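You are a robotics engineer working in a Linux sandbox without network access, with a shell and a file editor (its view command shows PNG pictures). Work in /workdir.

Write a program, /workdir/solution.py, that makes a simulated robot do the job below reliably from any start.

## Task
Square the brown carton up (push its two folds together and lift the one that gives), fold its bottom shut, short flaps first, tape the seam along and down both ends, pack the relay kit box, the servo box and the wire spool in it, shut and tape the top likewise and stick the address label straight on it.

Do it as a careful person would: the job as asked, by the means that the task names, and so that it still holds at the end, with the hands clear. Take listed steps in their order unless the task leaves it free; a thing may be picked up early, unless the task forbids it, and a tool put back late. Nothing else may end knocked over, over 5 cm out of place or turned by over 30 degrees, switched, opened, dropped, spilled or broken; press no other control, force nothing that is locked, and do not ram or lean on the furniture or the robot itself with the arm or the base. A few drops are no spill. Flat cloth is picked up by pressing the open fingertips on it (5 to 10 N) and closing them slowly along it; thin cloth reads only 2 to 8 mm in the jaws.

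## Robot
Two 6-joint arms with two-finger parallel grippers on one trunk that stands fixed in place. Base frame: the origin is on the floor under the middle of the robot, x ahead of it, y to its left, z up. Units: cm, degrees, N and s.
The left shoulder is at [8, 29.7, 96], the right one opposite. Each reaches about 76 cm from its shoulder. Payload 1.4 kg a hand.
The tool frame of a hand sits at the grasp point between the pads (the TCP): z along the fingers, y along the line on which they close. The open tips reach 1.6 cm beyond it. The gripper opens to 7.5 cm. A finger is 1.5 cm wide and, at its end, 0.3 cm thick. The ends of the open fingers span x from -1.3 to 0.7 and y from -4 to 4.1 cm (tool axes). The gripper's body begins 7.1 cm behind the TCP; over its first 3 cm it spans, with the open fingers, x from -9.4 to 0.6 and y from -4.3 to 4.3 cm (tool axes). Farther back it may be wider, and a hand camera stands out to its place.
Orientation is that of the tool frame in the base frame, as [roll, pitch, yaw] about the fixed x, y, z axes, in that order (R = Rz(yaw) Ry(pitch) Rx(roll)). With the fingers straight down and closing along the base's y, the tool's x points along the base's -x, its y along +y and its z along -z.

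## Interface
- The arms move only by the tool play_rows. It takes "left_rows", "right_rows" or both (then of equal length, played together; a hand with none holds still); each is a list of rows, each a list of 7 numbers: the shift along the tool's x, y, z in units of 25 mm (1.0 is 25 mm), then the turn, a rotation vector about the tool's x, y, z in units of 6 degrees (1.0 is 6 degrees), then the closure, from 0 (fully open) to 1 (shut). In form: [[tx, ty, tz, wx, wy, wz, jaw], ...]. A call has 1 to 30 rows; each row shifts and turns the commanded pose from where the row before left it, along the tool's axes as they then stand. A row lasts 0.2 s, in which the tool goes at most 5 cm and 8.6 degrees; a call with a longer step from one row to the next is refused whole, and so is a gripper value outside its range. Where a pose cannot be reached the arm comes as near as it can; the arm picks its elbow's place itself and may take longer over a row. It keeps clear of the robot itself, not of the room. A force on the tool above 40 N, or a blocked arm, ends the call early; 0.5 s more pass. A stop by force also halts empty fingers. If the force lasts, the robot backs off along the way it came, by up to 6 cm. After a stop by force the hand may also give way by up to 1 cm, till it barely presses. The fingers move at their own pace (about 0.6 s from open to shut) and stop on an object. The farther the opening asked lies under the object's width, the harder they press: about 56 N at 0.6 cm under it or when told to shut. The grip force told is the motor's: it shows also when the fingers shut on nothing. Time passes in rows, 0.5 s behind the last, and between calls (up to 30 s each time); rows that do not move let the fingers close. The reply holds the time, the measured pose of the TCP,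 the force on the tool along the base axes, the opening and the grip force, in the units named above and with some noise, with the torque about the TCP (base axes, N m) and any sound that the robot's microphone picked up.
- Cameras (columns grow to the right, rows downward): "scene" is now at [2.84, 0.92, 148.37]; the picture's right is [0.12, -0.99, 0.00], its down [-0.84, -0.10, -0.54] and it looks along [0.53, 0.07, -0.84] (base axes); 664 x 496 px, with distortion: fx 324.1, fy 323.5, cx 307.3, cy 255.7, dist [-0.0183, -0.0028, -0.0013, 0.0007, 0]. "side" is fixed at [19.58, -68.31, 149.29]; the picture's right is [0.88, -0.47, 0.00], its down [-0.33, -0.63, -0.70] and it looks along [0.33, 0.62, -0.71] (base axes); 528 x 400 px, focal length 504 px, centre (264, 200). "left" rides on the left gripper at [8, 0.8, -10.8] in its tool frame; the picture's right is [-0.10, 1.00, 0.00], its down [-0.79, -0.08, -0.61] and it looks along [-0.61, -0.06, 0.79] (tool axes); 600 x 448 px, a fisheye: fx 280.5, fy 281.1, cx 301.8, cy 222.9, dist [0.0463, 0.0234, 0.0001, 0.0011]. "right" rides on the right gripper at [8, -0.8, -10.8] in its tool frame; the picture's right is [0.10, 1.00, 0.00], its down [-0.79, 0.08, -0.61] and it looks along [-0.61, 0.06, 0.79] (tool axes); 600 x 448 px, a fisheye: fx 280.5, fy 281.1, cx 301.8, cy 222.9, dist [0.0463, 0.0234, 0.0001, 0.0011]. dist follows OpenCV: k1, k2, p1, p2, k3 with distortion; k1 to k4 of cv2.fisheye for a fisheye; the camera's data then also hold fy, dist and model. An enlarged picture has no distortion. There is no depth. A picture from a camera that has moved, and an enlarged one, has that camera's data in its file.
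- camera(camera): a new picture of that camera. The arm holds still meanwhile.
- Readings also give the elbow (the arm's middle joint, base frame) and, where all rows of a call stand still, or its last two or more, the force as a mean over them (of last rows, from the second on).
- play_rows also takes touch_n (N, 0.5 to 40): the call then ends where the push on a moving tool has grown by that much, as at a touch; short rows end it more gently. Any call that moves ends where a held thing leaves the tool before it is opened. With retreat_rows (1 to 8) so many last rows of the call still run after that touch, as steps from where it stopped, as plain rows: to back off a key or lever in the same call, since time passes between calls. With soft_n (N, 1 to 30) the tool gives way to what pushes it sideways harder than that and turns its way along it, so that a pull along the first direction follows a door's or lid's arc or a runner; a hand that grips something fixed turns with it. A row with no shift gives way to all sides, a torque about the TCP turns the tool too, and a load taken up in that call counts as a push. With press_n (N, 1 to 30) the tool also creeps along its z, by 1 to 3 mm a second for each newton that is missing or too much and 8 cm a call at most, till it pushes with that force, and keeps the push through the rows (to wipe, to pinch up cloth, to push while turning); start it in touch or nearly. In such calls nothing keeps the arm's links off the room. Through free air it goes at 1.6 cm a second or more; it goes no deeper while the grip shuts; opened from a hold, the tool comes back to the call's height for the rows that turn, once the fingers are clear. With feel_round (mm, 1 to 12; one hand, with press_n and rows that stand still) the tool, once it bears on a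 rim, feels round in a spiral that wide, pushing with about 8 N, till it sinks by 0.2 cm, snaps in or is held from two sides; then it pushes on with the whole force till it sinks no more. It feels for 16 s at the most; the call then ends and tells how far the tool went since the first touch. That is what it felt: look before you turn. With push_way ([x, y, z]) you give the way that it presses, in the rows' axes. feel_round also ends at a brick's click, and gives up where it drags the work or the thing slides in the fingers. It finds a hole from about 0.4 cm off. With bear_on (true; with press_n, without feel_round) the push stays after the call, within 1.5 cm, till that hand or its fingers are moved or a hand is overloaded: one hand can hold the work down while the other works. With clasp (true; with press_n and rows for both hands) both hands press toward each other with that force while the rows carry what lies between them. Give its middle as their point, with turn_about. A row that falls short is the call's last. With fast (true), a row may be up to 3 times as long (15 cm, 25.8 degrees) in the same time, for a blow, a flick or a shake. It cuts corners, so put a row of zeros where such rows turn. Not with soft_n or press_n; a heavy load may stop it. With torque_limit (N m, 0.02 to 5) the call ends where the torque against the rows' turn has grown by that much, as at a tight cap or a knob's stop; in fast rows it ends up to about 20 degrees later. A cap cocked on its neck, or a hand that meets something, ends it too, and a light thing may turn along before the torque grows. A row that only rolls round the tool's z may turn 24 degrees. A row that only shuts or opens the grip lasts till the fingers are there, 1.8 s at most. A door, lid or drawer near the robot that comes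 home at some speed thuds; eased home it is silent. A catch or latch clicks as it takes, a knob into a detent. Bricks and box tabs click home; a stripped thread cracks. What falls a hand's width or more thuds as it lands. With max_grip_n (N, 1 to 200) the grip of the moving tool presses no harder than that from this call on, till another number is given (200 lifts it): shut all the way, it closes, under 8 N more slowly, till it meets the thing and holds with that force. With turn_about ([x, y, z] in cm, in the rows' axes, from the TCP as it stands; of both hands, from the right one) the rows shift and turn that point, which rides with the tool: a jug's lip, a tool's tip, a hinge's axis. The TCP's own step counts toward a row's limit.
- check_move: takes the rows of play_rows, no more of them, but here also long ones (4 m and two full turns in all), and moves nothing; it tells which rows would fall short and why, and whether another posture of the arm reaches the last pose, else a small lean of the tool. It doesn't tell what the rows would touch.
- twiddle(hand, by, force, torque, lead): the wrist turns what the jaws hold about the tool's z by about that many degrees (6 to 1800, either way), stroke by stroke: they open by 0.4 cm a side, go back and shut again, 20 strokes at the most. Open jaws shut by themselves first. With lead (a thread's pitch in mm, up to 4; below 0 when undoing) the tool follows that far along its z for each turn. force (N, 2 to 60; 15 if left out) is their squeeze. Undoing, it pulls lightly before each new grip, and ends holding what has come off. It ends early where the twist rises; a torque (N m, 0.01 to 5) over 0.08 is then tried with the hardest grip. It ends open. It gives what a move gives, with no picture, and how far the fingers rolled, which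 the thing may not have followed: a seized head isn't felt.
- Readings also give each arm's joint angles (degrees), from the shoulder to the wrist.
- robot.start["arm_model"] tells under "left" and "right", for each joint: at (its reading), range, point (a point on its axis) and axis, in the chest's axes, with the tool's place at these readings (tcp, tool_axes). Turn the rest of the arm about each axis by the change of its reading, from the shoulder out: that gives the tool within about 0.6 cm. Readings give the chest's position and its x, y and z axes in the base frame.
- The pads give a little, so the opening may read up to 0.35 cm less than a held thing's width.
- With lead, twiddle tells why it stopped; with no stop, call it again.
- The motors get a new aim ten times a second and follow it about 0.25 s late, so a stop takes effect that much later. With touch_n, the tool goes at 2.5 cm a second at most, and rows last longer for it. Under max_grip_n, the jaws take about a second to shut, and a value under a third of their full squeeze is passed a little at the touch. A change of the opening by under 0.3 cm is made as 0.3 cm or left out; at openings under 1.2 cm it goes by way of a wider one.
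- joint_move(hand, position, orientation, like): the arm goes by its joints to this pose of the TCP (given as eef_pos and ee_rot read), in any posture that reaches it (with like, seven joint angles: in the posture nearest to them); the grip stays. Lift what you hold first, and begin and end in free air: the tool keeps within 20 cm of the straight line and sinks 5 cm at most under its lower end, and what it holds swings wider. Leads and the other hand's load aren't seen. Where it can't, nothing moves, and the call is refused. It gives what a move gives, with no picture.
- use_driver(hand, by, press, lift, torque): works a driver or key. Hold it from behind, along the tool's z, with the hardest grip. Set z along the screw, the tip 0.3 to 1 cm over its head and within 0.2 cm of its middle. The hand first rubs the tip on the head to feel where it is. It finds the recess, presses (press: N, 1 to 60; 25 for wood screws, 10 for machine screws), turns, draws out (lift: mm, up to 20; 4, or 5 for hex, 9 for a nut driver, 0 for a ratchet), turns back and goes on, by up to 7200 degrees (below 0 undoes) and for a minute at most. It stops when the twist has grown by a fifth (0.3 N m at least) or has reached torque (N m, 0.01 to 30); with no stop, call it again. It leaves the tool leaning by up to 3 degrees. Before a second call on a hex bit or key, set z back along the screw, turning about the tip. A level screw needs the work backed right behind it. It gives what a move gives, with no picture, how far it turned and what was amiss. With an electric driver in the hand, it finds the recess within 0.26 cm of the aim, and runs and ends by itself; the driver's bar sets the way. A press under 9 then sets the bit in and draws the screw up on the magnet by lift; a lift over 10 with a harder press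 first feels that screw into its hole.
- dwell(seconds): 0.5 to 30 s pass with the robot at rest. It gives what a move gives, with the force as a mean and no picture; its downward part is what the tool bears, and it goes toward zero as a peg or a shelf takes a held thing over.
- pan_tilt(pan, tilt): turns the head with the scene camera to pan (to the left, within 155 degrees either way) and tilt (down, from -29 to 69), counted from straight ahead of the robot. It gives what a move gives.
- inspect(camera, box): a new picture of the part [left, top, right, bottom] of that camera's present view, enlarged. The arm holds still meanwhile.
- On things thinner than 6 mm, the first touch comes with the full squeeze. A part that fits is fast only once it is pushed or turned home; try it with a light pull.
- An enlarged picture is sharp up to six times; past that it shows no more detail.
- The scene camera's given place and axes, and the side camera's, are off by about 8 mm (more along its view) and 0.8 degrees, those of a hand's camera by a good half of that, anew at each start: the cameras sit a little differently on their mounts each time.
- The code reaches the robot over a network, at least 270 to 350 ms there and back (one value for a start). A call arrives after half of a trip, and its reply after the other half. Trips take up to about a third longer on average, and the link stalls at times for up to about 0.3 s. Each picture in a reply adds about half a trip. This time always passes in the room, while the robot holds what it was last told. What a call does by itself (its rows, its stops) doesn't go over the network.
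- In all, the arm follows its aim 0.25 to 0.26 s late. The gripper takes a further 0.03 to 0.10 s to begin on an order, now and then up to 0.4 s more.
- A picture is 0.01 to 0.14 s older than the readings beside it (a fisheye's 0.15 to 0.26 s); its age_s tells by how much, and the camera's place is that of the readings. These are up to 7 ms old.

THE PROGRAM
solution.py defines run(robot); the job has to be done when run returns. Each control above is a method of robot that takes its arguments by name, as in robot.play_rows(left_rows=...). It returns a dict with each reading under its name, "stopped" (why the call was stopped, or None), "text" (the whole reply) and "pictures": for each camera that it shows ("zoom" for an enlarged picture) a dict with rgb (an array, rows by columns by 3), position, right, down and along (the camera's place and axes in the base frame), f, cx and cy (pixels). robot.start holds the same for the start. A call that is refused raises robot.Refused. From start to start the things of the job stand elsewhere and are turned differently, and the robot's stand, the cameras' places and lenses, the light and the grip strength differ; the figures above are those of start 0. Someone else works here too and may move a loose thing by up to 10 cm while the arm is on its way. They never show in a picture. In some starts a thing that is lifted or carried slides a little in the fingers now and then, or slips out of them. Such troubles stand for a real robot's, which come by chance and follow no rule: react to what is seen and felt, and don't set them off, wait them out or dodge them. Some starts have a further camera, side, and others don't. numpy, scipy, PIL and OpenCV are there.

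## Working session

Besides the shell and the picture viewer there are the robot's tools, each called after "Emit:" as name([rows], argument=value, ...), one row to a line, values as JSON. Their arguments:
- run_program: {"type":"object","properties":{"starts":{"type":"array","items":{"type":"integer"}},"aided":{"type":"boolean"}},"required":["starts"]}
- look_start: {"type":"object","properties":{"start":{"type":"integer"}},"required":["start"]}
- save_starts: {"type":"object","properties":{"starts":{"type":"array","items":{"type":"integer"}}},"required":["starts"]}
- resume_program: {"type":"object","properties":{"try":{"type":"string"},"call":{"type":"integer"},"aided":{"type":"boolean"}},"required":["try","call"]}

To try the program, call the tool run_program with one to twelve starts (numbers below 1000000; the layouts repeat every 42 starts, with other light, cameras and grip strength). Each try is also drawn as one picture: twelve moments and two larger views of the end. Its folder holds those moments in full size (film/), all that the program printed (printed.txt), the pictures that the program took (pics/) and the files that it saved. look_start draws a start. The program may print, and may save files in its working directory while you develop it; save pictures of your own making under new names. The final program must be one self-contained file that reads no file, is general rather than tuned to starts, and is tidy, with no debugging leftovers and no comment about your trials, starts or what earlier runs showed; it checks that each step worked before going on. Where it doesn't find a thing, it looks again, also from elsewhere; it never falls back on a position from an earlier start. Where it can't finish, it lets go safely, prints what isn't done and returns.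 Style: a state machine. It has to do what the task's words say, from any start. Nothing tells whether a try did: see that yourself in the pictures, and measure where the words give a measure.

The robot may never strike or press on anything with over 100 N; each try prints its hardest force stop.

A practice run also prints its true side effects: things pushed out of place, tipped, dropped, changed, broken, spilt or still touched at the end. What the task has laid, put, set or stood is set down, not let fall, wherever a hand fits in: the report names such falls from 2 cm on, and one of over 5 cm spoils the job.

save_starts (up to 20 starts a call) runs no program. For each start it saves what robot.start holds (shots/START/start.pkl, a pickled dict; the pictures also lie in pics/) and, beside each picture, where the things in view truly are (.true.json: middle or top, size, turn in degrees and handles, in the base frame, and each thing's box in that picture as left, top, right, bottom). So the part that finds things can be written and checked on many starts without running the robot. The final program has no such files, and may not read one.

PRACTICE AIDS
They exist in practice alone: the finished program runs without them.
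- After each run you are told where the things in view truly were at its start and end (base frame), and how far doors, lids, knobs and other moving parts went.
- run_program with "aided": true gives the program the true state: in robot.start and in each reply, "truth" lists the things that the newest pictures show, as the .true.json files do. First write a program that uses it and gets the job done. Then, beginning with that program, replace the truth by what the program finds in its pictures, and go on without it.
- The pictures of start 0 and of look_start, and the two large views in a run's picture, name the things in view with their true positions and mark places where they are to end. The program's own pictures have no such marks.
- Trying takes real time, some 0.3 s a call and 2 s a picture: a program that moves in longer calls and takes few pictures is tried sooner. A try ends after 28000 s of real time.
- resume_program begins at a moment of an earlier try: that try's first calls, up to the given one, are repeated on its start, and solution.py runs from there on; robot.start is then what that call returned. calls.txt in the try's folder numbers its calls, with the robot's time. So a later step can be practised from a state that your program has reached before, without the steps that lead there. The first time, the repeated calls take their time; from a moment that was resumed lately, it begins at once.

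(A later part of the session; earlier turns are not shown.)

```bash
cd /workdir; cat src/a_geom.py src/b_arm.py src/c_motion.py
```

```text
import re
from collections import namedtuple

import cv2
import numpy as np
from scipy import ndimage, optimize
from scipy.spatial.transform import Rotation

X, Y, Z = np.eye(3)
LEFT, RIGHT = 'left', 'right'
HANDS = (LEFT, RIGHT)
SIGN = {LEFT: 1, RIGHT: -1}
OTHER = {LEFT: RIGHT, RIGHT: LEFT}


class Failed(Exception):
    """A step did not work."""


class Moved(Failed):
    """A thing is no longer where it was seen."""


# ---------------------------------------------------------------- geometry (cm, degrees)

def vec(*values):
    return np.array(values, float)


def unit(v):
    return v / np.linalg.norm(v, axis=-1, keepdims=True)


def cos(a):
    return np.cos(np.radians(a))


def sin(a):
    return np.sin(np.radians(a))


def wrap(a, period=360):
    return (a + period / 2) % period - period / 2


def heading(v):
    return float(np.degrees(np.arctan2(v[1], v[0])))


def turn(rotvec):
    return Rotation.from_rotvec(np.radians(rotvec)).as_matrix()


def rotvec(R):
    return np.degrees(Rotation.from_matrix(R).as_rotvec())


def rot(axis, angle):
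    """Rotations about a coordinate axis (0, 1, 2); the angle may be an array."""
    angle = np.asarray(angle, float)
    R = np.zeros(angle.shape + (3, 3))
    i, j = (axis + 1) % 3, (axis + 2) % 3
    R[..., axis, axis] = 1
    R[..., i, i] = R[..., j, j] = cos(angle)
    R[..., j, i] = sin(angle)
    R[..., i, j] = -sin(angle)
    return R


def rx(angle):
    return rot(0, angle)


def ry(angle):
    return rot(1, angle)


def rz(angle):
    return rot(2, angle)


def grid(*axes):
    """All combinations of the given values, one array for each axis."""
    return [a.ravel().astype(float) for a in np.meshgrid(*axes, indexing='ij')]


def steps_between(a, b, step, angle):
    need = max(np.linalg.norm(b[0] - a[0]) / step, np.linalg.norm(rotvec(a[1].T @ b[1])) / angle)
    return max(1, int(np.ceil(need - 1e-9)))


def between(a, b, count):
    """Poses from just after a up to b."""
    w = rotvec(a[1].T @ b[1])
    return [(a[0] + (b[0] - a[0]) * k / count, a[1] @ turn(w * k / count)) for k in range(1, count + 1)]


class Box:
    """An oriented box; with `corner` its upright edges are rounded."""

    def __init__(self, centre, half, R=np.eye(3), corner=0.0):
        self.centre, self.half, self.R, self.corner = np.array(centre, float), np.array(half, float), R, corner

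    def distance(self, points):
        d = np.abs((points - self.centre) @ self.R) - self.half
        flat = np.hypot(np.maximum(d[..., 0] + self.corner, 0), np.maximum(d[..., 1] + self.corner, 0))
        flat += np.minimum(np.maximum(d[..., 0], d[..., 1]) + self.corner, 0) - self.corner
        return np.hypot(np.maximum(flat, 0), np.maximum(d[..., 2], 0)) + np.minimum(np.maximum(flat, d[..., 2]), 0)


def gap(balls, boxes):
    """Least distance, up to 8 cm, between each set of balls (..., n, 4) and the boxes."""
    least = np.full(balls.shape[:-2], 8.0)
    for box in boxes:
        local = np.abs((balls[..., :3] - box.centre) @ box.R) - box.half
        rough = np.maximum(np.maximum(local[..., 0], local[..., 1]), local[..., 2]) - balls[..., 3]
        near = rough < least[..., None]
        if near.any():
            rough[near] = box.distance(balls[near][:, :3]) - balls[near][:, 3]
            least = np.minimum(least, rough.min(-1))
    return least


def ball_gap(balls, others):
    d = np.linalg.norm(balls[..., :, None, :3] - others[..., None, :, :3], axis=-1)
    return (d - balls[..., :, None, 3] - others[..., None, :, 3]).min((-1, -2))


# ---------------------------------------------------------------- the arms: kinematics and shape

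LIMITS = np.array([[-148, 173], [-88, 118], [2, 175], [-88, 88], [2, 178], [-118, 118]], float)
STIFFNESS = vec(280, 280, 280, 13.5, 13.5, 13.5)        # of the joints, N m / rad
LEVERS = vec(55, 55, 45, 30, 25, 18)                    # cm that the hand sweeps per radian of a joint
TIP = vec(0, 0, 1.6)                                    # the fingertips in the tool frame
DOWN = np.diag([-1.0, 1.0, -1.0])                       # fingers down, hand camera toward the robot
PLATE = Box([0, 0, 81.5], [15.5, 45, 5.3])              # the arms stand on it
BODY = [Box([0, 0, 81.3], [17, 42, 5])] + [Box([4.5, y, 95], [8.8, 8.8, 9], corner=8.8) for y in (-30, 30)]
FINGER = np.array([(.4, .15, 1.4, .25), (-.3, .15, 1.4, .25), (.4, .35, 0, .4), (-1.4, .35, 0, .4),
                   (.1, .7, -2, .75), (-1.4, .7, -2, .75), (-2.8, .7, -2, .75), (-.3, 1.2, -4.2, 1.2),
                   (-2.8, 1.2, -4.2, 1.2), (-5.3, 1.2, -4.2, 1.2), (-7.8, 1.4, -5.8, 1.3)])
PALM = np.array([(x, y, -7.5, 1.5) for x in (-8, -5.5, -3, -.4) for y in (-3.1, 0, 3.1)]
                + [(-4.2, 0, z, 2.9) for z in (-10.5, -13.5, -16.6)] + [(-7.7, 0, -9.5, 1.8)]
                + [(x, 0, -12.2, .9) for x in (0, 2, 4, 6)] + [(9, 0, -12, 1.9)])
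TIP_BALLS, FINGER_BALLS = 8, 22                         # so many leading balls of a hand are fingertips and fingers
UP_TO_WRIST = slice(-10)


def shoulder_base(hand):
    return vec(6, 30 * SIGN[hand], 96)


def forward(hand, q):
    """Joint points, joint axes, TCP and tool axes for joint angles (..., 6)."""
    q, s = np.asarray(q, float), SIGN[hand]
    a = [q[..., k, None] for k in range(6)]
    out = cos(a[0]) * X - s * sin(a[0]) * Y
    across = np.cross(Z, out)
    base = shoulder_base(hand) + 0 * out
    shoulder = base + 2 * out
    elbow = shoulder + 26.4 * (sin(a[1]) * out + cos(a[1]) * Z)
    fore = a[1] + a[2]
    wrist = elbow + 24.5 * (sin(fore) * out + cos(fore) * Z) + 6 * (sin(fore) * Z - cos(fore) * out)
    pitch = fore + a[3] - 90
    link, up = cos(pitch) * out - sin(pitch) * Z, sin(pitch) * out + cos(pitch) * Z
    hub = wrist + 7.4 * link
    z = sin(a[4]) * link - s * cos(a[4]) * across
    x = -cos(a[5]) * up + s * sin(a[5]) * np.cross(z, up)
    points = np.stack([base, shoulder, elbow, wrist, hub, hub], -2)
    axes = np.stack([-s * Z + 0 * out, across, across, across, s * up, -s * z], -2)
    return points, axes, hub + 16.63 * z + 4.4 * x, np.stack([x, np.cross(z, x), z], -1)


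def inverse(hand, p, R):
    """Joint angles for tool poses, and how many degrees they keep from the joints' ends."""
    s, x, z = SIGN[hand], R[..., 0], R[..., 2]
    hub = p - 4.4 * x - 16.63 * z - shoulder_base(hand)
    radius = np.hypot(hub[..., 0], hub[..., 1])
    out = hub * vec(1, 1, 0) / radius[..., None]
    pitch = np.arctan2(-z[..., 2], (z * out).sum(-1))
    side = np.arcsin(np.clip((z * np.cross(Z, out)).sum(-1), -1, 1))
    r, h = radius - 2 - 7.4 * np.cos(pitch), hub[..., 2] + 7.4 * np.sin(pitch)
    upper, fore = 26.4, np.hypot(24.5, 6)
    bend = np.arccos(np.clip((r * r + h * h - upper ** 2 - fore ** 2) / (2 * upper * fore), -1, 1))
    q2 = np.arctan2(r, h) - np.arctan2(fore * np.sin(bend), upper + fore * np.cos(bend))
    q4 = bend + np.arctan2(6, 24.5)
    x0 = -np.sin(pitch)[..., None] * out - np.cos(pitch)[..., None] * Z
    roll = np.arctan2((x * np.cross(z, x0)).sum(-1), (x * x0).sum(-1))
    q = np.degrees(np.stack([-s * np.arctan2(hub[..., 1], hub[..., 0]), q2, q4,
                             wrap(np.pi / 2 + pitch - q2 - q4, 2 * np.pi), np.pi / 2 + s * side, -s * roll], -1))
    stretch = 8 * (upper + fore - 0.5 - np.hypot(r, h))
    return q, np.minimum(joint_room(q), stretch)


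def joint_room(q):
    return np.minimum(q - LIMITS[:, 0], LIMITS[:, 1] - q).min(-1)


def hand_balls(opening, load=()):
    finger = FINGER + vec(0, opening / 2, 0, 0)
    both = np.stack([finger, finger * vec(1, -1, 1, 1)], 1).reshape(-1, 4)
    return np.vstack([both, PALM, np.reshape(load, (-1, 4))])


def arm_balls(hand, q, opening=0.0, load=()):
    """Balls (..., n, 4) that cover the hand, what it carries, and the arm."""
    points, axes, p, R = forward(hand, q)
    local = hand_balls(opening, load)
    shoulder, elbow, wrist, hub = (points[..., k, :] for k in (1, 2, 3, 4))
    across, up = axes[..., 1, :], SIGN[hand] * axes[..., 4, :]
    crook = elbow + 6 * np.cross(unit(wrist - elbow), across)
    links = [(hub + k * up, 3.2) for k in (4, 7)] + [(wrist + k * across, 3.3) for k in (-1.5, 1.5)]
    links += [((wrist + hub) / 2 + 5 * up, 3.0)]
    links += [(crook + (wrist - crook) * k, 3.7) for k in (0, .2, .4, .6, .8)]
    links += [(shoulder + (elbow - shoulder) * k, 4.3) for k in (.2, .4, .6, .8, 1)]
    centres = np.concatenate([p[..., None, :] + local[:, :3] @ np.swapaxes(R, -1, -2),
                              np.stack([c for c, _ in links], -2)], -2)
    radii = np.r_[local[:, 3], [r for _, r in links]]
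    return np.concatenate([centres, np.broadcast_to(radii[:, None], centres.shape[:-1] + (1,))], -1)


def pressing(hand, pose, force, at=TIP):
    """The pose to command so that the soft joints stand at `pose` while the point `at` pushes with `force`."""
    q = inverse(hand, *pose)[0]
    points, axes, p, R = forward(hand, q)
    torque = np.cross(axes, (p + R @ at - points) / 100) @ np.asarray(force, float)
    return forward(hand, q + np.degrees(torque / STIFFNESS))[2:]


def pointing(yaw, pitch, roll=0):
    """Tool axes with the fingers toward `yaw`, `pitch` below level; at roll 0 the hand camera is underneath."""
    return rz(yaw) @ ry(np.asarray(pitch) - 90) @ DOWN @ rz(roll)


def tip_at(point, R):
    return point - R @ TIP, R


# ---------------------------------------------------------------- moving the arms

class Arms:
    """Keeps the commanded poses, plans ways round obstacles and plays them as rows."""

    def __init__(self, robot, obstacles):
        self.robot, self.obstacles, self.reply = robot, obstacles, robot.start
        self.aim = {hand: self.pose(hand) for hand in HANDS}
        self.jaw = {hand: 0.0 for hand in HANDS}
        self.load = {hand: () for hand in HANDS}
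        self.astray = set()                             # hands whose commanded pose is only roughly known
        self.random = np.random.default_rng(0)

    def pose(self, hand):
        R = Rotation.from_euler('xyz', self.reply[hand + '_ee_rot'], degrees=True).as_matrix()
        return np.array(self.reply[hand + '_eef_pos']), R

    def point(self, hand, local=TIP):
        p, R = self.pose(hand)
        return p + R @ local

    def opening(self, hand):
        return self.reply[hand + '_grip_width']

    def balls(self, hand):
        return arm_balls(hand, inverse(hand, *self.pose(hand))[0], self.opening(hand), self.load[hand])

    def play(self, paths, jaws=None, jaws_over=(0, 0), **options):
        """Plays lists of poses for one or both hands; the jaws change over the given share of them.

        Returns whether every row ran."""
        count = max(len(path) for path in paths.values())
        before, rows = dict(self.jaw), {}
        self.jaw.update(jaws or {})
        for hand, path in paths.items():
            paths[hand] = path = [self.aim[hand]] + path + path[-1:] * (count - len(path))
            jaw = np.interp(np.arange(1, count + 1) / count, np.add(jaws_over, [-1e-6, 0]), [before[hand], self.jaw[hand]])
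            rows[hand] = [[*map(float, a[1].T @ (b[0] - a[0]) / 2.5), *map(float, rotvec(a[1].T @ b[1]) / 6), float(j)]
                          for a, b, j in zip(path, path[1:], jaw)]
            self.aim[hand] = path[-1]
        for first in range(0, count, 30):
            self.reply = self.robot.play_rows(**{h + '_rows': r[first:first + 30] for h, r in rows.items()}, **options)
            stopped = self.reply['stopped']
            if stopped or 'out of reach' in self.reply['text']:
                row = re.search(r'on the row (\d+)', stopped or '')
                self.astray.update(paths)
                for hand, path in paths.items():
                    self.aim[hand] = self.pose(hand)
                    if row:
                        self.aim[hand] = self._stop_on(path, min(first + int(row.group(1)), count), self.aim[hand][0])
                return False
        return True

    @staticmethod
    def _stop_on(path, row, place):
        start, way = path[max(0, row - 4)][0], path[row][0] - path[max(0, row - 4)][0]
        return start + way * ((place - start) @ way) / max(way @ way, 1e-9), path[row][1]

    def follow(self, stations, step=2.5, jaws=None, **options):
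        """Goes in straight lines through stations, each a dict of poses for the hands that move."""
        last, paths = dict(self.aim), {hand: [] for hand in stations[0]}
        for station in stations:
            count = max(steps_between(last[hand], station[hand], step, 3 * min(step, 2.5)) for hand in paths)
            for hand in paths:
                paths[hand] += between(last[hand], station[hand], count)
            last = station
        return self.play(paths, jaws, **options)

    def line(self, hand, *poses, jaw=None, **options):
        return self.follow([{hand: pose} for pose in poses], jaws=None if jaw is None else {hand: jaw}, **options)

    def shift(self, hand, by, **options):
        return self.line(hand, (self.aim[hand][0] + by, self.aim[hand][1]), **options)

    def grip(self, hands, jaw, **options):
        """Opens or shuts the jaws of hands at rest; returns the narrowest opening."""
        self.play({hand: [self.aim[hand]] * 4 for hand in hands}, dict.fromkeys(hands, jaw), **options)
        return min(self.opening(hand) for hand in hands)

    def wait(self, seconds):
        self.reply = self.robot.dwell(seconds=seconds)

    def resettle(self, hand):
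        """Makes the commanded pose of a hand in free air known again."""
        if hand in self.astray:
            p, R = self.aim[hand]
            self.reply = self.robot.joint_move(hand=hand, position=p.tolist(), like=np.insert(inverse(hand, p, R)[0], 2, 0).tolist(),
                                               orientation=Rotation.from_matrix(R).as_euler('xyz', degrees=True).tolist())
            self.astray.discard(hand)

    def travel(self, goals, jaw=None, room=2.0):
        """Takes hands to poses by ways that keep clear of everything: together where they can, else one after the other."""
        for _ in range(3):
            paths = {hand: self._path(hand, goal, jaw, room) for hand, goal in goals.items()}
            count = max(len(path) for path in paths.values())
            if len(paths) == 2:
                balls = [arm_balls(hand, np.array([inverse(hand, *pose)[0] for pose in path + path[-1:] * (count - len(path))]),
                                   7.5, self.load[hand])[:, ::2] for hand, path in paths.items()]
                if ball_gap(*balls).min() < 4:
                    for hand, goal in goals.items():
                        self.travel({hand: goal}, jaw, room)
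                    return
            late = 1 - 2 / max(count, 2)
            if self.play(paths, None if jaw is None else dict.fromkeys(goals, jaw), (late, late)):
                return
            room += 1
        raise Failed('an arm is blocked')

    def _path(self, hand, goal, jaw, room):
        opening = self.opening(hand) if jaw is None else max(self.opening(hand), 7.5 * (1 - jaw))
        end, spare = inverse(hand, *goal)
        if spare < 0:
            raise Failed('a pose is out of reach')
        way, path = self._find_way(hand, inverse(hand, *self.aim[hand])[0], end, opening, room), []
        for a, b in zip(way, way[1:]):
            count = max(1, int(np.abs(np.radians(b - a) * LEVERS).max() / 6))
            while True:
                poses = list(zip(*forward(hand, np.linspace(a, b, count + 1))[2:]))
                if all(steps_between(u, v, 4.2, 8.2) == 1 for u, v in zip(poses, poses[1:])):
                    break
                count += 1 + count // 6
            path += poses[1:] + poses[-1:]
        return path

    def _find_way(self, hand, start, end, opening, room):
        boxes, other = self.obstacles(), self.balls(OTHER[hand])[TIP_BALLS::2] + vec(0, 0, 0, 1)

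        def gaps(q):
            balls = arm_balls(hand, q, opening, self.load[hand])
            return np.stack([gap(balls, [box]) for box in boxes] + [gap(balls[..., UP_TO_WRIST, :], BODY), ball_gap(balls, other)], -1)

        def sweep(a, b):
            return np.linalg.norm(np.radians(b - a) * LEVERS, axis=-1)

        ends = [(q, gaps(q) - 0.3) for q in (start, end)]

        def free(a, b):
            q = np.linspace(a, b, 2 + int(sweep(a, b) / 1.5))
            need = np.minimum(room, np.minimum(*[g + 0.1 * sweep(e, q)[:, None] for e, g in ends]))
            return bool((gaps(q) >= need).all())

        if free(start, end):
            return [start, end]
        trees = [[(start, None)], [(end, None)]]
        for attempt in range(1500):
            tree, opposite = trees[attempt % 2], trees[1 - attempt % 2]
            root = tree[self.random.integers(len(tree))][0]
            target = root + self.random.normal(size=6) * vec(1, 1, 1, 1.5, 1.5, 2) * self.random.uniform(3, 25)
            if attempt < 8:
                p, R = forward(hand, tree[0][0])[2:]
                target = inverse(hand, p + (4 + 2 * attempt) * (Z if attempt % 4 < 2 else -R[:, 2]), R)[0]
            target = np.clip(target, LIMITS[:, 0] + 6, LIMITS[:, 1] - 6)
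            target[2], target[4] = max(target[2], 30), np.clip(target[4], 15, 165)
            near = min(tree, key=lambda node: sweep(node[0], target))
            if not free(near[0], target):
                continue
            tree.append((target, near))
            meet = min(opposite, key=lambda node: sweep(node[0], target))
            if free(target, meet[0]):
                way = self._branch(tree[-1])[::-1] + self._branch(meet)
                way = way[::-1] if attempt % 2 else way
                short = [0]
                while short[-1] < len(way) - 1:
                    here = short[-1]
                    short.append(next(k for k in range(len(way) - 1, here, -1) if k == here + 1 or free(way[here], way[k])))
                return [way[k] for k in short]
        raise Failed('no free way for the %s arm' % hand)

    @staticmethod
    def _branch(node):
        way = []
        while node:
            way.append(node[0])
            node = node[1]
        return way
```

```bash
cd /workdir; cat src/d_shot.py src/e_carton.py src/e_fit.py
```

```text
# ---------------------------------------------------------------- pictures

TABLE = 74.0                                            # height of the table top
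CUBE = np.stack(grid((-1, 1), (-1, 1), (-1, 1)), -1)
DIRECTIONS = np.stack([cos(np.arange(0, 360, 7.5)), sin(np.arange(0, 360, 7.5))])


def cuboid(half, centre=(0, 0, 0)):
    return CUBE * half + centre


def cylinder(radius, half, centre=(0, 0, 0)):
    a, z = grid(range(0, 360, 10), (-half, half))
    return np.stack([radius * cos(a), radius * sin(a), z], -1) + centre


def placed(points, place):
    """Points of a thing that stands on the table at (x, y, heading)."""
    return points @ rz(place[2]).T + vec(place[0], place[1], TABLE)


def disc(radius):
    size = 2 * max(1, int(round(radius))) + 1
    return cv2.getStructuringElement(cv2.MORPH_ELLIPSE, (size, size))


class Shot:
    """A picture with its camera; colours are log ratios against the grey of the table."""

    def __init__(self, picture, mount=np.zeros(6), grey=None, arms=np.zeros((0, 4))):
        self.picture = picture
        self.height, self.width = picture['rgb'].shape[:2]
        self.mounted(mount)
        self.focal, self.middle = vec(picture['f'], picture.get('fy', picture['f'])), vec(picture['cx'], picture['cy'])
        self.free = ~self.covered(arms)
        logs = np.log(cv2.GaussianBlur(picture['rgb'].astype(np.float32), (0, 0), 0.7) + 8)
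        tones = np.stack([logs[..., 0] - logs[..., 1], logs[..., 2] - logs[..., 1], logs.mean(-1)], -1)
        if grey is None:
            some = tones[::4, ::4].reshape(-1, 3)
            some = some[(np.abs(some[:, 0] - 0.03) < 0.17) & (np.abs(some[:, 1] + 0.08) < 0.22)]
            grey = np.median(some[some[:, 2] >= np.median(some[:, 2])], 0)
        self.grey = grey
        self.red, self.blue, self.light = np.moveaxis(tones - grey, -1, 0)

    def mounted(self, mount):
        """Corrects the camera's given place by a shift and a turn in its own axes."""
        axes = np.array([self.picture[k] for k in ('right', 'down', 'along')], float)
        self.origin, self.axes = self.picture['position'] + mount[:3] @ axes, turn(mount[3:]).T @ axes
        return self

    def _bend(self, plane):
        model, k = self.picture.get('model'), self.picture.get('dist')
        r2 = (plane ** 2).sum(-1, keepdims=True)
        if model == 'fisheye':
            angle = np.arctan(np.sqrt(r2))
            return plane * angle * np.polyval([*k[::-1], 1], angle ** 2) / np.maximum(np.sqrt(r2), 1e-9)
        if model == 'radial':
            r2, p = np.minimum(r2, 4), vec(k[3], k[2])
            return plane * (np.polyval([k[4], k[1], k[0], 1], r2) + 2 * (plane @ p)[..., None]) + r2 * p
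        return plane

    def pixels(self, points):
        v = (points - self.origin) @ self.axes.T
        return self._bend(v[..., :2] / np.maximum(v[..., 2:], 1e-3)) * self.focal + self.middle

    def rays(self, pixels):
        plane = bent = (pixels - self.middle) / self.focal
        if self.picture.get('model') == 'fisheye':
            angle = radius = np.maximum(np.linalg.norm(bent, axis=-1, keepdims=True), 1e-9)
            for _ in range(12):
                angle = (angle + radius / np.polyval([*self.picture['dist'][::-1], 1], angle ** 2)) / 2
            plane = bent / radius * np.tan(np.minimum(angle, 1.5))
        else:
            for _ in range(5):
                plane = plane + bent - self._bend(plane)
        return unit(np.concatenate([plane, np.ones_like(plane[..., :1])], -1) @ self.axes)

    def shadow(self, points, z=TABLE):
        """Where the lines of sight through the points meet the level z."""
        way = points - self.origin
        return (self.origin + way * (z - self.origin[2]) / np.minimum(way[..., 2:], -1e-3))[..., :2]

    def ground(self, pixels, z=TABLE):
        return self.shadow(self.origin + self.rays(pixels), z)

    def scale(self, points):
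        """Pixels to the centimetre."""
        return self.focal[0] / np.linalg.norm(points - self.origin, axis=-1)

    def shows(self, points):
        pixels = self.pixels(points)
        return ((pixels > 1) & (pixels < (self.width - 2, self.height - 2))).all(-1)

    def sample(self, image, points, order=1):
        pixels = self.pixels(points)
        return ndimage.map_coordinates(image.astype(np.float32), [pixels[..., 1], pixels[..., 0]], order=order, mode='nearest')

    def area(self, points):
        """The mask of the convex outline of some points."""
        mask = np.zeros((self.height, self.width), np.uint8)
        pixels = np.clip(self.pixels(points), -3000, 3000).astype(np.int32)
        return cv2.fillConvexPoly(mask, cv2.convexHull(pixels), 1) > 0

    def covered(self, balls):
        mask = np.zeros((self.height, self.width), np.uint8)
        balls = balls[(balls[:, :3] - self.origin) @ self.axes[2] > 8]
        for pixel, radius in zip(self.pixels(balls[:, :3]), 1.15 * balls[:, 3] * self.scale(balls[:, :3])):
            cv2.circle(mask, (int(pixel[0]), int(pixel[1])), int(radius), 1, -1)
        return mask > 0

    def colour(self, name):
        r, b, light = self.red, self.blue, self.light
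        if name == 'card':
            return (r > 0.07) & (r < 0.28) & (r - b > 0.25) & (b > -0.45) & (b < -0.8 * r) & (light < 0.1)
        if name == 'tape':
            return (r > 0.26) & (b < -0.4) & (b > -1.0) & (r < 0.6)
        if name == 'red':
            return (r > 0.42) & (b > -0.3 * r - 0.1)
        if name == 'yellow':
            return (b < -0.5) & (r < 0.23)
        if name == 'blue':
            return b - r > 0.5
        if name == 'dark':
            return (light < -0.7) & (r - b < 0.2)
        return (np.abs(r) < 0.08) & (np.abs(b) < 0.12) & (light > -0.35)

    def blobs(self, mask, least, most, z=TABLE):
        """Outlines (in pixels) of the patches whose hulls cover so many square centimetres at the level z."""
        found = []
        for contour in cv2.findContours(mask.astype(np.uint8), cv2.RETR_EXTERNAL, cv2.CHAIN_APPROX_SIMPLE)[0]:
            if cv2.contourArea(contour) > 12:
                pixels = contour[:, 0].astype(float)
                size = cv2.contourArea(cv2.convexHull(self.ground(pixels, z).astype(np.float32)))
                if least < size < most:
                    found.append((size, pixels))
        return [pixels for _, pixels in sorted(found, key=lambda blob: -blob[0])]

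    def misfit(self, outline, points):
        """By how much the points stand out beyond an outline, in each direction."""
        grown = 0.5 / self.scale(points.mean(0))
        return (self.shadow(points) @ DIRECTIONS).max(0) - (self.ground(outline) @ DIRECTIONS).max(0) - grown

    def fit(self, outline, shape, headings):
        """The place (x, y, heading) at which a convex shape has this outline, and the misfit left."""
        seen = (self.ground(outline) @ DIRECTIONS).max(0) + 0.5 / self.scale(np.r_[self.ground(outline).mean(0), TABLE])
        middle = self.ground((outline.min(0) + outline.max(0)) / 2, TABLE + shape[:, 2].mean())

        def misfit(place):
            return (self.shadow(placed(shape, place)) @ DIRECTIONS).max(0) - seen

        starts = [np.r_[middle - (rz(a) @ shape.mean(0))[:2], a] for a in headings]
        best = optimize.least_squares(misfit, min(starts, key=lambda place: misfit(place).std()), loss='cauchy', f_scale=0.3)
        return best.x, float(np.abs(best.fun).mean())


# ---------------------------------------------------------------- the carton

LENGTH, WIDTH, DEPTH, FLAP, BOARD = 21.0, 15.0, 10.1, 7.5, 0.33
LONG, SHORT = (0, 2), (1, 3)                            # numbers of the walls
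WALLS, FLAPS, FAR_FLAPS = range(4), range(4, 8), range(8, 12)       # numbers of the panels


class Carton:
    """Four walls, hinged to a parallelogram, with four flaps at each end; it rests on the table at (x, y, heading).

    Its x runs along the seam and its z to the end that is being worked on; `tilt` turns it about x, to 90 when it lies on
    a long wall. `corner` is 2 when it is flat and 90 when it is square. Flaps are open at 0 and shut at 90; the first four
    belong to the working end. `contents` holds the places of the packed things in the carton's own axes."""

    def __init__(self, place, tilt=0.0, corner=90.0, flaps=(0,) * 8, contents=()):
        self.place, self.tilt, self.corner, self.flaps = np.array(place, float), tilt, corner, np.array(flaps, float)
        self.R, self.contents = rz(place[2]) @ rx(tilt), dict(contents)
        across = vec(cos(corner), sin(corner), 0)
        way = np.tile([X, across, -X, -across], (3, 1))
        out, up, short = np.cross(way, Z), np.repeat([1, 1, -1], 4)[:, None] * Z, np.arange(12) % 2
        angle = np.r_[np.zeros(4), self.flaps][:, None]
        along, face = cos(angle) * up - sin(angle) * out, cos(angle) * out + sin(angle) * up
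        flap = np.arange(12) > 3
        hinges = np.tile([-WIDTH * across, LENGTH * X, WIDTH * across, -LENGTH * X], (3, 1)) / 2
        hinges += up * np.where(flap, DEPTH / 2 - BOARD * short, -DEPTH / 2)[:, None]
        self.half = np.c_[np.where(short, WIDTH, LENGTH) / 2 - 0.2 * flap * (1 + short), np.full(12, BOARD / 2),
                          np.where(flap, FLAP, DEPTH) / 2]
        self.axes = self.R @ np.stack([np.cross(face, along), face, along], -1)
        middles = (hinges + along * self.half[:, 2:] + face * BOARD / 2) @ self.R.T
        points = middles[:, None] + (CUBE * self.half[:, None]) @ np.swapaxes(self.axes, 1, 2)
        self.centre = vec(place[0], place[1], TABLE - points[..., 2].min())
        self.hinges, self.middles, self.points = self.centre + hinges @ self.R.T, self.centre + middles, self.centre + points

    def but(self, **changes):
        return Carton(**{**{key: getattr(self, key) for key in ('place', 'tilt', 'corner', 'flaps', 'contents')}, **changes})

    def folded(self, walls, angle):
        flaps = self.flaps.copy()
        flaps[list(walls)] = angle
        return self.but(flaps=flaps)

    def toward(self, goal, share):
        return self.but(**{key: (1 - share) * getattr(self, key) + share * getattr(goal, key) for key in ('place', 'tilt', 'corner')})

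    def half_turned(self):
        """The same standing carton, counted from its opposite wall."""
        return self.but(place=self.place + vec(0, 0, 180), flaps=self.flaps[[2, 3, 0, 1, 6, 7, 4, 5]],
                        contents={name: place * vec(-1, -1, 1) for name, place in self.contents.items()})

    def facing(self, course):
        """The same standing carton, with a heading within 90 degrees of `course`."""
        carton = self if abs(wrap(self.place[2] - course)) <= 90 else self.half_turned()
        return carton.but(place=vec(*self.place[:2], course + wrap(carton.place[2] - course)))

    def other_end(self):
        """The same carton, with the other end as the working end."""
        return Carton(self.place, wrap(self.tilt + 180), 180 - self.corner, self.flaps[[6, 5, 4, 7, 2, 1, 0, 3]])

    def at(self, *local):
        return self.centre + self.R @ local

    def on_top(self, x, y, z=0.0):
        """A point counted from the middle of the shut working end."""
        return self.at(x, y, z + DEPTH / 2 + BOARD)

    def outward(self, wall):
        return self.axes[wall, :, 1]

    def panels(self, numbers=range(12)):
        return [Box(self.middles[k], self.half[k], self.axes[k]) for k in numbers]

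    def hull(self):
        local = (self.points.reshape(-1, 3) - self.centre) @ self.R
        return Box(self.at(*(local.max(0) + local.min(0)) / 2), np.ptp(local, axis=0) / 2, self.R)

    def frame(self):
        """Points along the edges of the panels."""
        shares = np.array([(x, 0, z) for x in np.linspace(-1, 1, 7) for z in (-1, 1)] + [(-1, 0, 0), (1, 0, 0)])
        return (self.middles[:, None] + (shares * self.half[:, None]) @ np.swapaxes(self.axes, 1, 2)).reshape(-1, 3)


# ---------------------------------------------------------------- seeing how the carton stands

RIM = np.array([(a, 0, b) if k else (b, 0, a) for k in (0, 1) for b in (-1, 1) for a in np.linspace(-0.88, 0.88, 7)])
RIM_WAYS = np.repeat([Z, X], len(RIM) // 2, 0)


class CartonFit:
    """Rates how well a carton explains a picture, by the card within its outline and the contrast along its edges."""

    def __init__(self, shot, near):
        self.shot, scale = shot, shot.scale(near)
        self.shrink = min(1.0, 4 / scale)
        vote = np.where(shot.colour('card') | shot.colour('tape'), 1.0, -1.0) * shot.free
        self.vote = cv2.resize(vote, None, fx=self.shrink, fy=self.shrink, interpolation=cv2.INTER_AREA)
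        self.cell = 1 / (self.shrink * scale) ** 2
        slopes = np.array([np.gradient(cv2.GaussianBlur(image, (0, 0), 0.05 * scale))[::-1]
                           for image in (shot.light, shot.red - shot.blue)]) * scale
        across = np.linalg.norm(np.einsum('dk,cdvu->kcvu', DIRECTIONS[:, :24:3], slopes), axis=1)
        across = across / (across + 0.5)
        self.contrast = np.array([cv2.GaussianBlur((across[k] - 0.5 * across[k - 4] - 0.1) * shot.free, (0, 0), 0.15 * scale)
                                  for k in range(8)])

    def outline(self, carton):
        mask = np.zeros(self.vote.shape, np.uint8)
        pixels = np.clip((self.shot.pixels(carton.points) + 0.5) * self.shrink - 0.5, -2000, 2000)
        for corners in np.round(16 * pixels).astype(np.int32):
            cv2.fillConvexPoly(mask, cv2.convexHull(corners), 1, shift=4)
        return mask

    def area_score(self, carton):
        return self.cell * self.vote[self.outline(carton) > 0].sum()

    def edges(self, carton):
        """The contrast at the points of the panels' rims that are in sight, and the length that each point stands for."""
        turned = np.swapaxes(carton.axes, 1, 2)
        points = (carton.middles[:, None] + (RIM * carton.half[:, None]) @ turned).reshape(-1, 3)
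        ways, lengths = (RIM_WAYS @ turned).reshape(-1, 3), (carton.half @ RIM_WAYS.T).ravel() / 3.5
        local = (points - carton.middles[:, None]) @ carton.axes
        eye = (self.shot.origin - carton.middles[:, None]) @ carton.axes
        share = local[..., 1] / (local[..., 1] - eye[..., 1] + 1e-9)
        through = np.abs(local + share[..., None] * (eye - local))[..., ::2] < carton.half[:, None, ::2]
        seen = ~((share > 0.003) & (share < 1) & through.all(-1)).any(0) & self.shot.shows(points)
        pixels, ahead = self.shot.pixels(points[seen]), self.shot.pixels(points[seen] + ways[seen])
        normal = np.round(np.arctan2(*(ahead - pixels).T[::-1]) / np.pi * 8 + 4) % 8
        shortened = np.linalg.norm(ahead - pixels, axis=1) / self.shot.scale(points[seen])
        return ndimage.map_coordinates(self.contrast, [normal, pixels[:, 1], pixels[:, 0]], order=1), lengths[seen] * shortened

    def score(self, carton):
        contrast, lengths = self.edges(carton)
        return self.area_score(carton) + 0.8 * contrast @ lengths

    def centred(self, carton):
        """The carton, slid to where its outline covers the most card."""
        mask = self.outline(carton)
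        left, top, width, height = cv2.boundingRect(mask)
        if min(width, height) < 4:
            return carton
        reach = int(14 / np.sqrt(self.cell))
        vote = np.pad(self.vote, reach).astype(np.float32)[top:top + height + 2 * reach, left:left + width + 2 * reach]
        by = cv2.minMaxLoc(cv2.matchTemplate(vote, mask[top:top + height, left:left + width].astype(np.float32), cv2.TM_CCORR))[3]
        pixel = self.shot.pixels(carton.centre) + (np.array(by) - reach) / self.shrink
        return carton.but(place=np.r_[self.shot.ground(pixel, carton.centre[2]), carton.place[2]])

    def refined(self, carton, steps, flaps=(), rigid=False):
        """Climbs to the best fit, by steps of the given sizes (cm); only the named flaps may move."""
        moves = np.eye(12)[:4] * vec(1, 1, 5, 7, *[0] * 8)
        if carton.tilt == 0:
            moves = np.vstack([moves, moves[2] - 0.7 * moves[3]])
        else:
            moves = np.vstack([moves, moves[3] + np.r_[-0.9 * sin(carton.corner) * carton.R[:2, 0], np.zeros(10)]])
        moves = np.vstack([moves[:3] if rigid or carton.corner < 5 else moves, 10 * np.eye(12)[[4 + k for k in flaps]]])
        state, best = np.r_[carton.place, carton.corner, carton.flaps], self.score(carton)
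        for step in steps:
            for _ in range(12):
                before = best
                for move in np.vstack([moves, -moves]):
                    new = state + step * move
                    trial = carton.but(place=new[:3], corner=max(new[3], 2), flaps=new[4:])
                    score = self.score(trial)
                    if score > best:
                        state, best, carton = new, score, trial
                if best < before + 0.05:
                    break
        return carton

    def best(self, guess, flaps=(), rigid=False):
        """The fit that a guess leads to, with the named flaps free to stand at any angle."""
        starts = [guess] + [self.centred(guess.but(place=guess.place + a * Z)) for a in (-25, -12, 0, 12, 25)]
        carton = self.refined(max(starts, key=self.area_score), (1.5, 0.6), (), rigid)
        for _ in range(2):
            for k in flaps:
                angles = np.arange(-40, 92 if k in LONG else 130, 3.0)
                carton = max((carton.folded([k], a) for a in angles), key=self.score)
            carton = self.refined(carton, (0.8, 0.3, 0.12), flaps, rigid)
        return carton

    def doubt(self, carton):
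        """The share of a band along the outline that shows card on the wrong side of it."""
        mask, band = self.outline(carton), disc(1.5 / np.sqrt(self.cell))
        inner, outer = (mask > 0) & (cv2.erode(mask, band) == 0), (mask == 0) & (cv2.dilate(mask, band) > 0)
        wrong = np.maximum(-self.vote[inner], 0).sum() + 0.5 * np.maximum(self.vote[outer], 0).sum()
        return (wrong + 20) / (np.abs(self.vote[inner | outer]).sum() + 20)


def find_carton(shot, like):
    """The two likeliest ways in which a carton, with its flaps as they were, stands in a wide picture."""
    fit, guesses = CartonFit(shot, like.centre), []
    stances = [(tilt, like.corner) for tilt in {0, 90, like.tilt}] if like.corner > 30 else []
    if like.flaps.max() < 30:
        stances += [(90, 2), (90, 55), (0, 60)]
    for blob in shot.blobs(opened(shot.colour('card') | shot.colour('tape'), 2), 220, 3000)[:3]:
        middle = shot.ground((blob.min(0) + blob.max(0)) / 2, TABLE + 6)
        guesses += [fit.centred(like.but(place=np.r_[middle, like.place[2] + a], tilt=tilt, corner=corner))
                    for tilt, corner in stances for a in range(-90, 90, 15)]
    guesses = [fit.refined(guess, (1.5, 0.6)) for guess in sorted(guesses, key=fit.area_score)[-6:]]
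    return sorted(guesses, key=fit.score)[:-3:-1]
```

```bash
cd /workdir; cat src/e_things.py src/f_calibrate.py src/g_room.py src/i_eyes.py
```

```text
# ---------------------------------------------------------------- finding the things on the table

ITEMS = {'relay kit box': ('blue', vec(4.1, 2.6, 1.5)), 'servo box': ('yellow', vec(3.2, 2.3, 1.7)),
         'wire spool': ('red', vec(2.6, 2.6, 1.6))}     # colour and half sizes
SPOOL = 'wire spool'
LABEL = vec(5.7, 3.8, 0)
FEED_HEIGHT = 7.5
HANDLE, ROLL = vec(6.2, 1.0, 2.0), vec(12.9, 1.45, 0)   # the gun, from the middle of its handle, x toward the nose
GUN_HEIGHT, ROLL_RADIUS = 2.9, 5.3


def best_of(fits, within):
    fits = [fit for fit in fits if fit[1] < within]
    return min(fits, key=lambda fit: fit[1])[0] if fits else None


def closed(mask, radius):
    return cv2.morphologyEx(mask.astype(np.uint8), cv2.MORPH_CLOSE, disc(radius)) > 0


def opened(mask, radius):
    return cv2.morphologyEx(mask.astype(np.uint8), cv2.MORPH_OPEN, disc(radius)) > 0


def item_shape(name, floor=0.0):
    half = ITEMS[name][1]
    return (cylinder(half[0], half[2]) if name == SPOOL else cuboid(half)) + (floor + half[2]) * Z


def find_item(shot, name, floor=0.0, within=0.45):
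    mask = shot.colour(ITEMS[name][0])
    if name == SPOOL:
        body = opened(closed(mask | shot.colour('dark'), 1), 1)
        parts = ndimage.label(body)[0]
        mask = body & np.isin(parts, np.flatnonzero(np.bincount(parts[mask], minlength=1) > 10))
    fits = [shot.fit(blob, item_shape(name, floor), range(0, 180, 15)) for blob in shot.blobs(closed(mask, 2), 12, 400)[:6]]
    return best_of(fits, within)


def find_label(shot):
    """The label on its feeder, heading away from its free end."""
    fits = []
    for feeder in shot.blobs(opened(shot.colour('dark'), 1), 110, 520):
        inside = cv2.fillConvexPoly(np.zeros_like(shot.light, np.uint8), cv2.convexHull(feeder.astype(np.int32)), 1) > 0
        radius = 0.45 * shot.scale(np.r_[shot.ground(feeder).mean(0), TABLE])
        paper = opened(closed(inside & (shot.light > -0.35), radius), 2 * radius)
        for blob in shot.blobs(paper, 60, 120, TABLE + FEED_HEIGHT):
            place, misfit = shot.fit(blob, cuboid(LABEL, FEED_HEIGHT * Z), range(0, 180, 15))
            ends = [placed(cuboid(vec(5, 6, 3.75), vec(3.3, 0, 3.75)), place + vec(0, 0, a)) for a in (0, 180)]
            place[2] = wrap(place[2] + 180 * np.argmin([np.abs(shot.misfit(feeder, end)).mean() for end in ends]))
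            fits.append((place, misfit))
    return best_of(fits, 0.45)


def find_gun(shot):
    """The tape gun lying on its side."""
    drum, grip = cylinder(ROLL_RADIUS, 2.4, ROLL + GUN_HEIGHT * Z), cuboid(HANDLE, GUN_HEIGHT * Z)
    fits = []
    for roll in shot.blobs(opened(shot.colour('tape'), 1), 80, 240):
        for handle in shot.blobs(opened(shot.colour('red'), 1), 20, 110):
            a, b = (shot.ground((blob.min(0) + blob.max(0)) / 2, TABLE + GUN_HEIGHT) for blob in (handle, roll))
            if 10 < np.linalg.norm(b - a) < 16:
                fit = optimize.least_squares(
                    lambda place: np.r_[shot.misfit(roll, placed(drum, place)), shot.misfit(handle, placed(grip, place))],
                    np.r_[a, heading(b - a) - heading(ROLL)], loss='cauchy', f_scale=0.3)
                fits.append((fit.x, np.abs(fit.fun).mean()))
    return best_of(fits, 0.6)


def find_flat(shot):
    """The flat carton, heading from the fold that stays down to the fold that lifts."""
    mask = shot.colour('card')
    radius = shot.scale(np.r_[shot.ground(vec(shot.width, shot.height) / 2), TABLE])
    shape = Carton(vec(0, 0, 0), 90, 2).points.reshape(-1, 3) - TABLE * Z
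    fits = [shot.fit(blob, shape, range(0, 180, 10)) for blob in shot.blobs(opened(closed(mask, 0.5 * radius), 1), 600, 1300)]
    place = best_of(fits, 0.8)
    if place is not None:
        x, y = grid(np.arange(1.5, 4.6, 0.15), np.r_[-11.5:-6:0.5, 6.5:12:0.5])
        slots = [shot.sample(shot.light, placed(np.stack([-x, y, 0 * x + 1], -1), place + vec(0, 0, a))) for a in (0, 180)]
        place[2] = wrap(place[2] + 180 * np.argmin([slot.reshape(-1, 22).min(0).mean() for slot in slots]))
    return place


def find_edge(shot, near, known):
    """The table's near edge as (x, y, heading across the table): the line that best parts table from floor."""
    x, y = grid(np.arange(-40, 40.1, 1), np.arange(-40, 40.1, 1))
    points = np.stack([x + near[0], y + near[1], 0 * x + TABLE], -1)[np.hypot(x, y) < 40]
    points = points[shot.shows(points) & (shot.sample(known | ~shot.free, points, 0) == 0)]
    vote = np.where(shot.sample(shot.colour('table'), points, 0) > 0, 1.0, -1.0)
    best = []
    for course in heading(near) + np.arange(-50, 51, 1.0):
        depth = points @ rz(course)[:, 0]
        order = np.argsort(depth)
        before = -np.cumsum(vote[order])
        before[depth[order] > near @ rz(course)[:, 0]] = -np.inf
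        best.append((before.max(), depth[order][before.argmax()], course))
    _, depth, course = max(best)
    return vec(depth * cos(course), depth * sin(course), course)


def find_leaflet(shot, edge, known):
    """The foot of the leaflet: the largest patch of print outside the `known` mask."""
    busy = cv2.morphologyEx(shot.light.astype(np.float32), cv2.MORPH_GRADIENT, np.ones((3, 3))) > 0.13
    radius = shot.scale(np.r_[shot.ground(vec(shot.width, shot.height) / 2), TABLE])
    paper = closed(shot.light > -0.3, radius)
    blobs = shot.blobs(opened(closed(busy & paper & shot.free & ~known, 3 * radius), 4 * radius), 700, 6000)
    if not blobs:
        return None
    local = shot.ground(blobs[0]) @ rz(edge[2])[:2, :2]
    foot = local[local[:, 0] < local[:, 0].min() + 10]
    return np.r_[rz(edge[2])[:2, :2] @ (foot[:, 0].min(), (foot[:, 1].min() + foot[:, 1].max()) / 2), edge[2]]


def matches(first, second, usable):
    """Pixel pairs of the same features in two pictures from nearly one place."""
    u, v = np.meshgrid(np.arange(0, first.width, 1.0), np.arange(0, first.height, 1.0))
    source = second.pixels(first.origin + 85 * first.rays(np.stack([u, v], -1))).astype(np.float32)
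    inside = ((source > 2) & (source < (second.width - 3, second.height - 3))).all(-1)
    images = [first.light.astype(np.float32), cv2.remap(second.light.astype(np.float32), source, None, cv2.INTER_CUBIC)]
    a, b = (np.clip(128 + 200 * (image - cv2.GaussianBlur(image, (0, 0), 6)), 0, 255).astype(np.uint8) for image in images)
    start = cv2.goodFeaturesToTrack(a, 400, 0.01, 5, mask=cv2.erode((inside & usable).astype(np.uint8), disc(9)), blockSize=5)
    if start is None:
        return np.zeros((0, 2)), np.zeros((0, 2))
    end, found, _ = cv2.calcOpticalFlowPyrLK(a, b, start, None, winSize=(13, 13), maxLevel=2)
    back, found_back, _ = cv2.calcOpticalFlowPyrLK(b, a, end, None, winSize=(13, 13), maxLevel=2)
    good = (found & found_back)[:, 0].astype(bool) & (np.abs(back - start).max((1, 2)) < 0.2)
    return start[good, 0].astype(float), second.pixels(first.origin + 85 * first.rays(end[good, 0].astype(float)))


def find_mount(shots, usable):
    """How the head camera sits on its mount, from pictures at several pans and tilts.

    Every feature fixes the direction in which it shifts; those that lie on the table also fix by how much."""
    pairs = [(other, *matches(shots[0], other, usable)) for other in shots[1:]]

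    def misfit(mount):
        first, parts = shots[0].mounted(mount), []
        for other, here, there in pairs:
            rays = first.rays(here)
            on_table = first.origin + rays * (TABLE + 1 - first.origin[2]) / np.minimum(rays[:, 2:], -0.1)
            expected = other.mounted(mount).pixels(on_table)
            way = unit(other.pixels(on_table + rays) - expected)
            off = there - expected
            parts += [off[:, 0] * way[:, 1] - off[:, 1] * way[:, 0], 0.5 * (off * way).sum(-1)]
        return np.concatenate(parts + [0.2 * mount])

    mount = np.zeros(6)
    for spread in (1.5, 0.3):
        mount = optimize.least_squares(misfit, mount, loss='cauchy', f_scale=spread).x
    return mount


# ---------------------------------------------------------------- what stands where

SOLIDS = {                                              # centre, half sizes and corner radius, in a thing's own axes
    **{name: [(half[2] * Z, half, half[0] * (name == SPOOL))] for name, (_, half) in ITEMS.items()},
    'label': [((3.4, 0, 3.8), (5.1, 6, 3.8), 0), ((0, 0, FEED_HEIGHT), (5.7, 3.8, 0.1), 0)],
    'gun': [((0, 0, 2.5), (6.3, 1.1, 2.5), 0), ((12.9, 1.45, 3), (5.3, 5.3, 3), 5.3), ((19.5, -2.3, 2.9), (5, 3.6, 2.9), 1)],
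    'leaflet': [((11 + 1.2 * k, 0, 2.2 + 4.4 * k), (11 - 0.4 * k, 22, 2.3), 0) for k in range(6)],
    'wall': [((0, 20, 30), (150, 20, 80), 0)],
}


class Room:
    """The places (x, y, heading) of the things, and of the table's near edge, heading across the table."""

    def __init__(self):
        self.places, self.edge = {}, None

    def boxes(self, *without):
        boxes = [Box([50, 0, TABLE - 20], [200, 200, 20])]
        for name, place in self.places.items():
            if name not in without:
                boxes += [Box(placed(np.array(c, float), place), half, rz(place[2]), corner) for c, half, corner in SOLIDS[name]]
        return boxes

    def on_table(self, points):
        return (points - vec(*self.edge[:2], TABLE)) @ rz(self.edge[2])[:, 0]

    def room_round(self, carton):
        """How far the carton keeps from the things, the robot and the table's edge."""
        points = carton.frame()
        low = points[points[:, 2] < TABLE + 2]
        return min(gap(np.c_[points, 0 * points[:, 0]], self.boxes()[1:] + [PLATE]), self.on_table(low).min() + 2.5)

    def lets_through(self, course):
        need = min(0.8, self.room_round(course[0]) - 0.3)
        return all(self.room_round(carton) > need for carton in course[1:])


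class Courses:
    """Candidate courses of poses (candidate, step) for one hand, with the room (cm) that the tightest pose of each leaves.

    Six degrees of a joint's play count as a centimetre."""

    def __init__(self, hand, p, R, cost=0.0, opening=0.0, load=()):
        self.hand, self.opening, self.load = hand, opening, load
        self.p = np.broadcast_to(p, np.broadcast_shapes(p.shape, R.shape[:-1]))
        self.R = np.broadcast_to(R, self.p.shape + (3,))
        self.q, spare = inverse(hand, self.p, self.R)
        self.room = np.minimum(spare, 84 - np.abs(self.q[..., 4] - 90)).min(-1) / 6
        self.cost, self.checks = cost + 0 * self.room, []
        self.clear(BODY, part=UP_TO_WRIST, slack=0.3)

    def clear(self, boxes, steps=slice(None), part=slice(None), weight=1.0, slack=0.0):
        """Asks that a part of the arm keeps clear of the boxes at some steps."""
        self.checks.append((boxes, steps, part, weight, slack))
        return self

    def ranked(self, count=1, enough=2.0):
        """The best courses; the checks are made lazily, most promising courses first."""
        hope = np.minimum(self.room, enough) - self.cost
        order = [k for k in np.argsort(-hope) if self.room[k] > 0]
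        found = []
        for first in range(0, len(order), 60):
            some = order[first:first + 60]
            if len(found) == count and found[-1].score >= hope[some[0]]:
                break
            balls, room = arm_balls(self.hand, self.q[some], self.opening, self.load), self.room[some]
            for boxes, steps, part, weight, slack in self.checks:
                alive = room > 0
                if alive.any():
                    room[alive] = np.minimum(room[alive], weight * (gap(balls[alive][:, steps, part], boxes).min(-1) + slack))
            found += [Plan(min(r, enough) - self.cost[k], {self.hand: list(zip(self.p[k], self.R[k]))}, b, k)
                      for k, r, b in zip(some, room, balls) if r > 0]
            found = sorted(found, key=lambda plan: -plan.score)[:count]
        return found

    def best(self, enough=2.0):
        return (self.ranked(1, enough) or [None])[0]


Plan = namedtuple('Plan', 'score poses balls number goal', defaults=(None,) * 3)     # poses: a course for each hand
FINGERS, BEYOND_TIPS, BEYOND_FINGERS = slice(TIP_BALLS, FINGER_BALLS), slice(TIP_BALLS, None), slice(FINGER_BALLS, None)


def top(plans, goal=None):
    best = max((plan for plan in plans if plan), key=lambda plan: plan.score, default=None)
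    return best._replace(goal=goal) if best and goal else best


def best_pair(first, second, count, goal=None):
    """The best two courses that keep the hands apart when they are played together."""
    ones = first.ranked(count)
    twos = second.ranked(count) if ones else []
    best = None
    for a, b in sorted(((a, b) for a in ones for b in twos), key=lambda two: -two[0].score - two[1].score)[:200]:
        apart = ball_gap(a.balls, b.balls).min() - 0.5
        score = min(a.score, b.score, apart)
        if apart > 0 and (best is None or score > best.score):
            best = Plan(score, {**a.poses, **b.poses}, goal=goal)
            if score < apart:
                break
    return best


class Eyes:
    """Takes pictures with the head camera and the hand cameras."""

    def __init__(self, robot, arms):
        self.robot, self.arms = robot, arms
        self.mount, self.grey, self.view = np.zeros(6), None, None

    def _shot(self, picture):
        balls = np.vstack([self.arms.balls(hand) for hand in HANDS])
        return Shot(picture, self.mount, self.grey, balls + vec(0, 0, 0, 0.8))

    def turn_head(self, pan, tilt):
        self.robot.pan_tilt(pan=float(pan), tilt=float(np.clip(tilt, 30, 68)))
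        self.view = self._shot(self.robot.camera(camera='scene')['pictures']['scene'])
        self.grey = self.view.grey
        return self.view

    def calibrate(self):
        """Looks round, finds how the camera sits on its mount and returns the pictures."""
        shots = [self.turn_head(pan, tilt) for pan, tilt in ((0, 57), (0, 36), (32, 62), (-32, 62))]
        self.mount = find_mount(shots, shots[0].free)
        return [shot.mounted(self.mount) for shot in shots]

    def close_up(self, point, radius):
        """An enlarged picture of what lies within the radius of a point."""
        way = unit(point - self.view.origin)
        if way @ self.view.axes[2] < cos(16):
            self.turn_head(heading(way), np.degrees(np.arcsin(-way[2])))
        middle, half = self.view.pixels(point), radius * self.view.scale(point) * vec(1.33, 1)
        box = np.clip([middle - half, middle + half], 0, (self.view.width, self.view.height))
        return self._shot(self.robot.inspect(camera='scene', box=[int(v) for v in box.ravel()])['pictures']['zoom'])

    def from_hand(self, hand):
        return Shot(self.robot.camera(camera=hand)['pictures'][hand])
```

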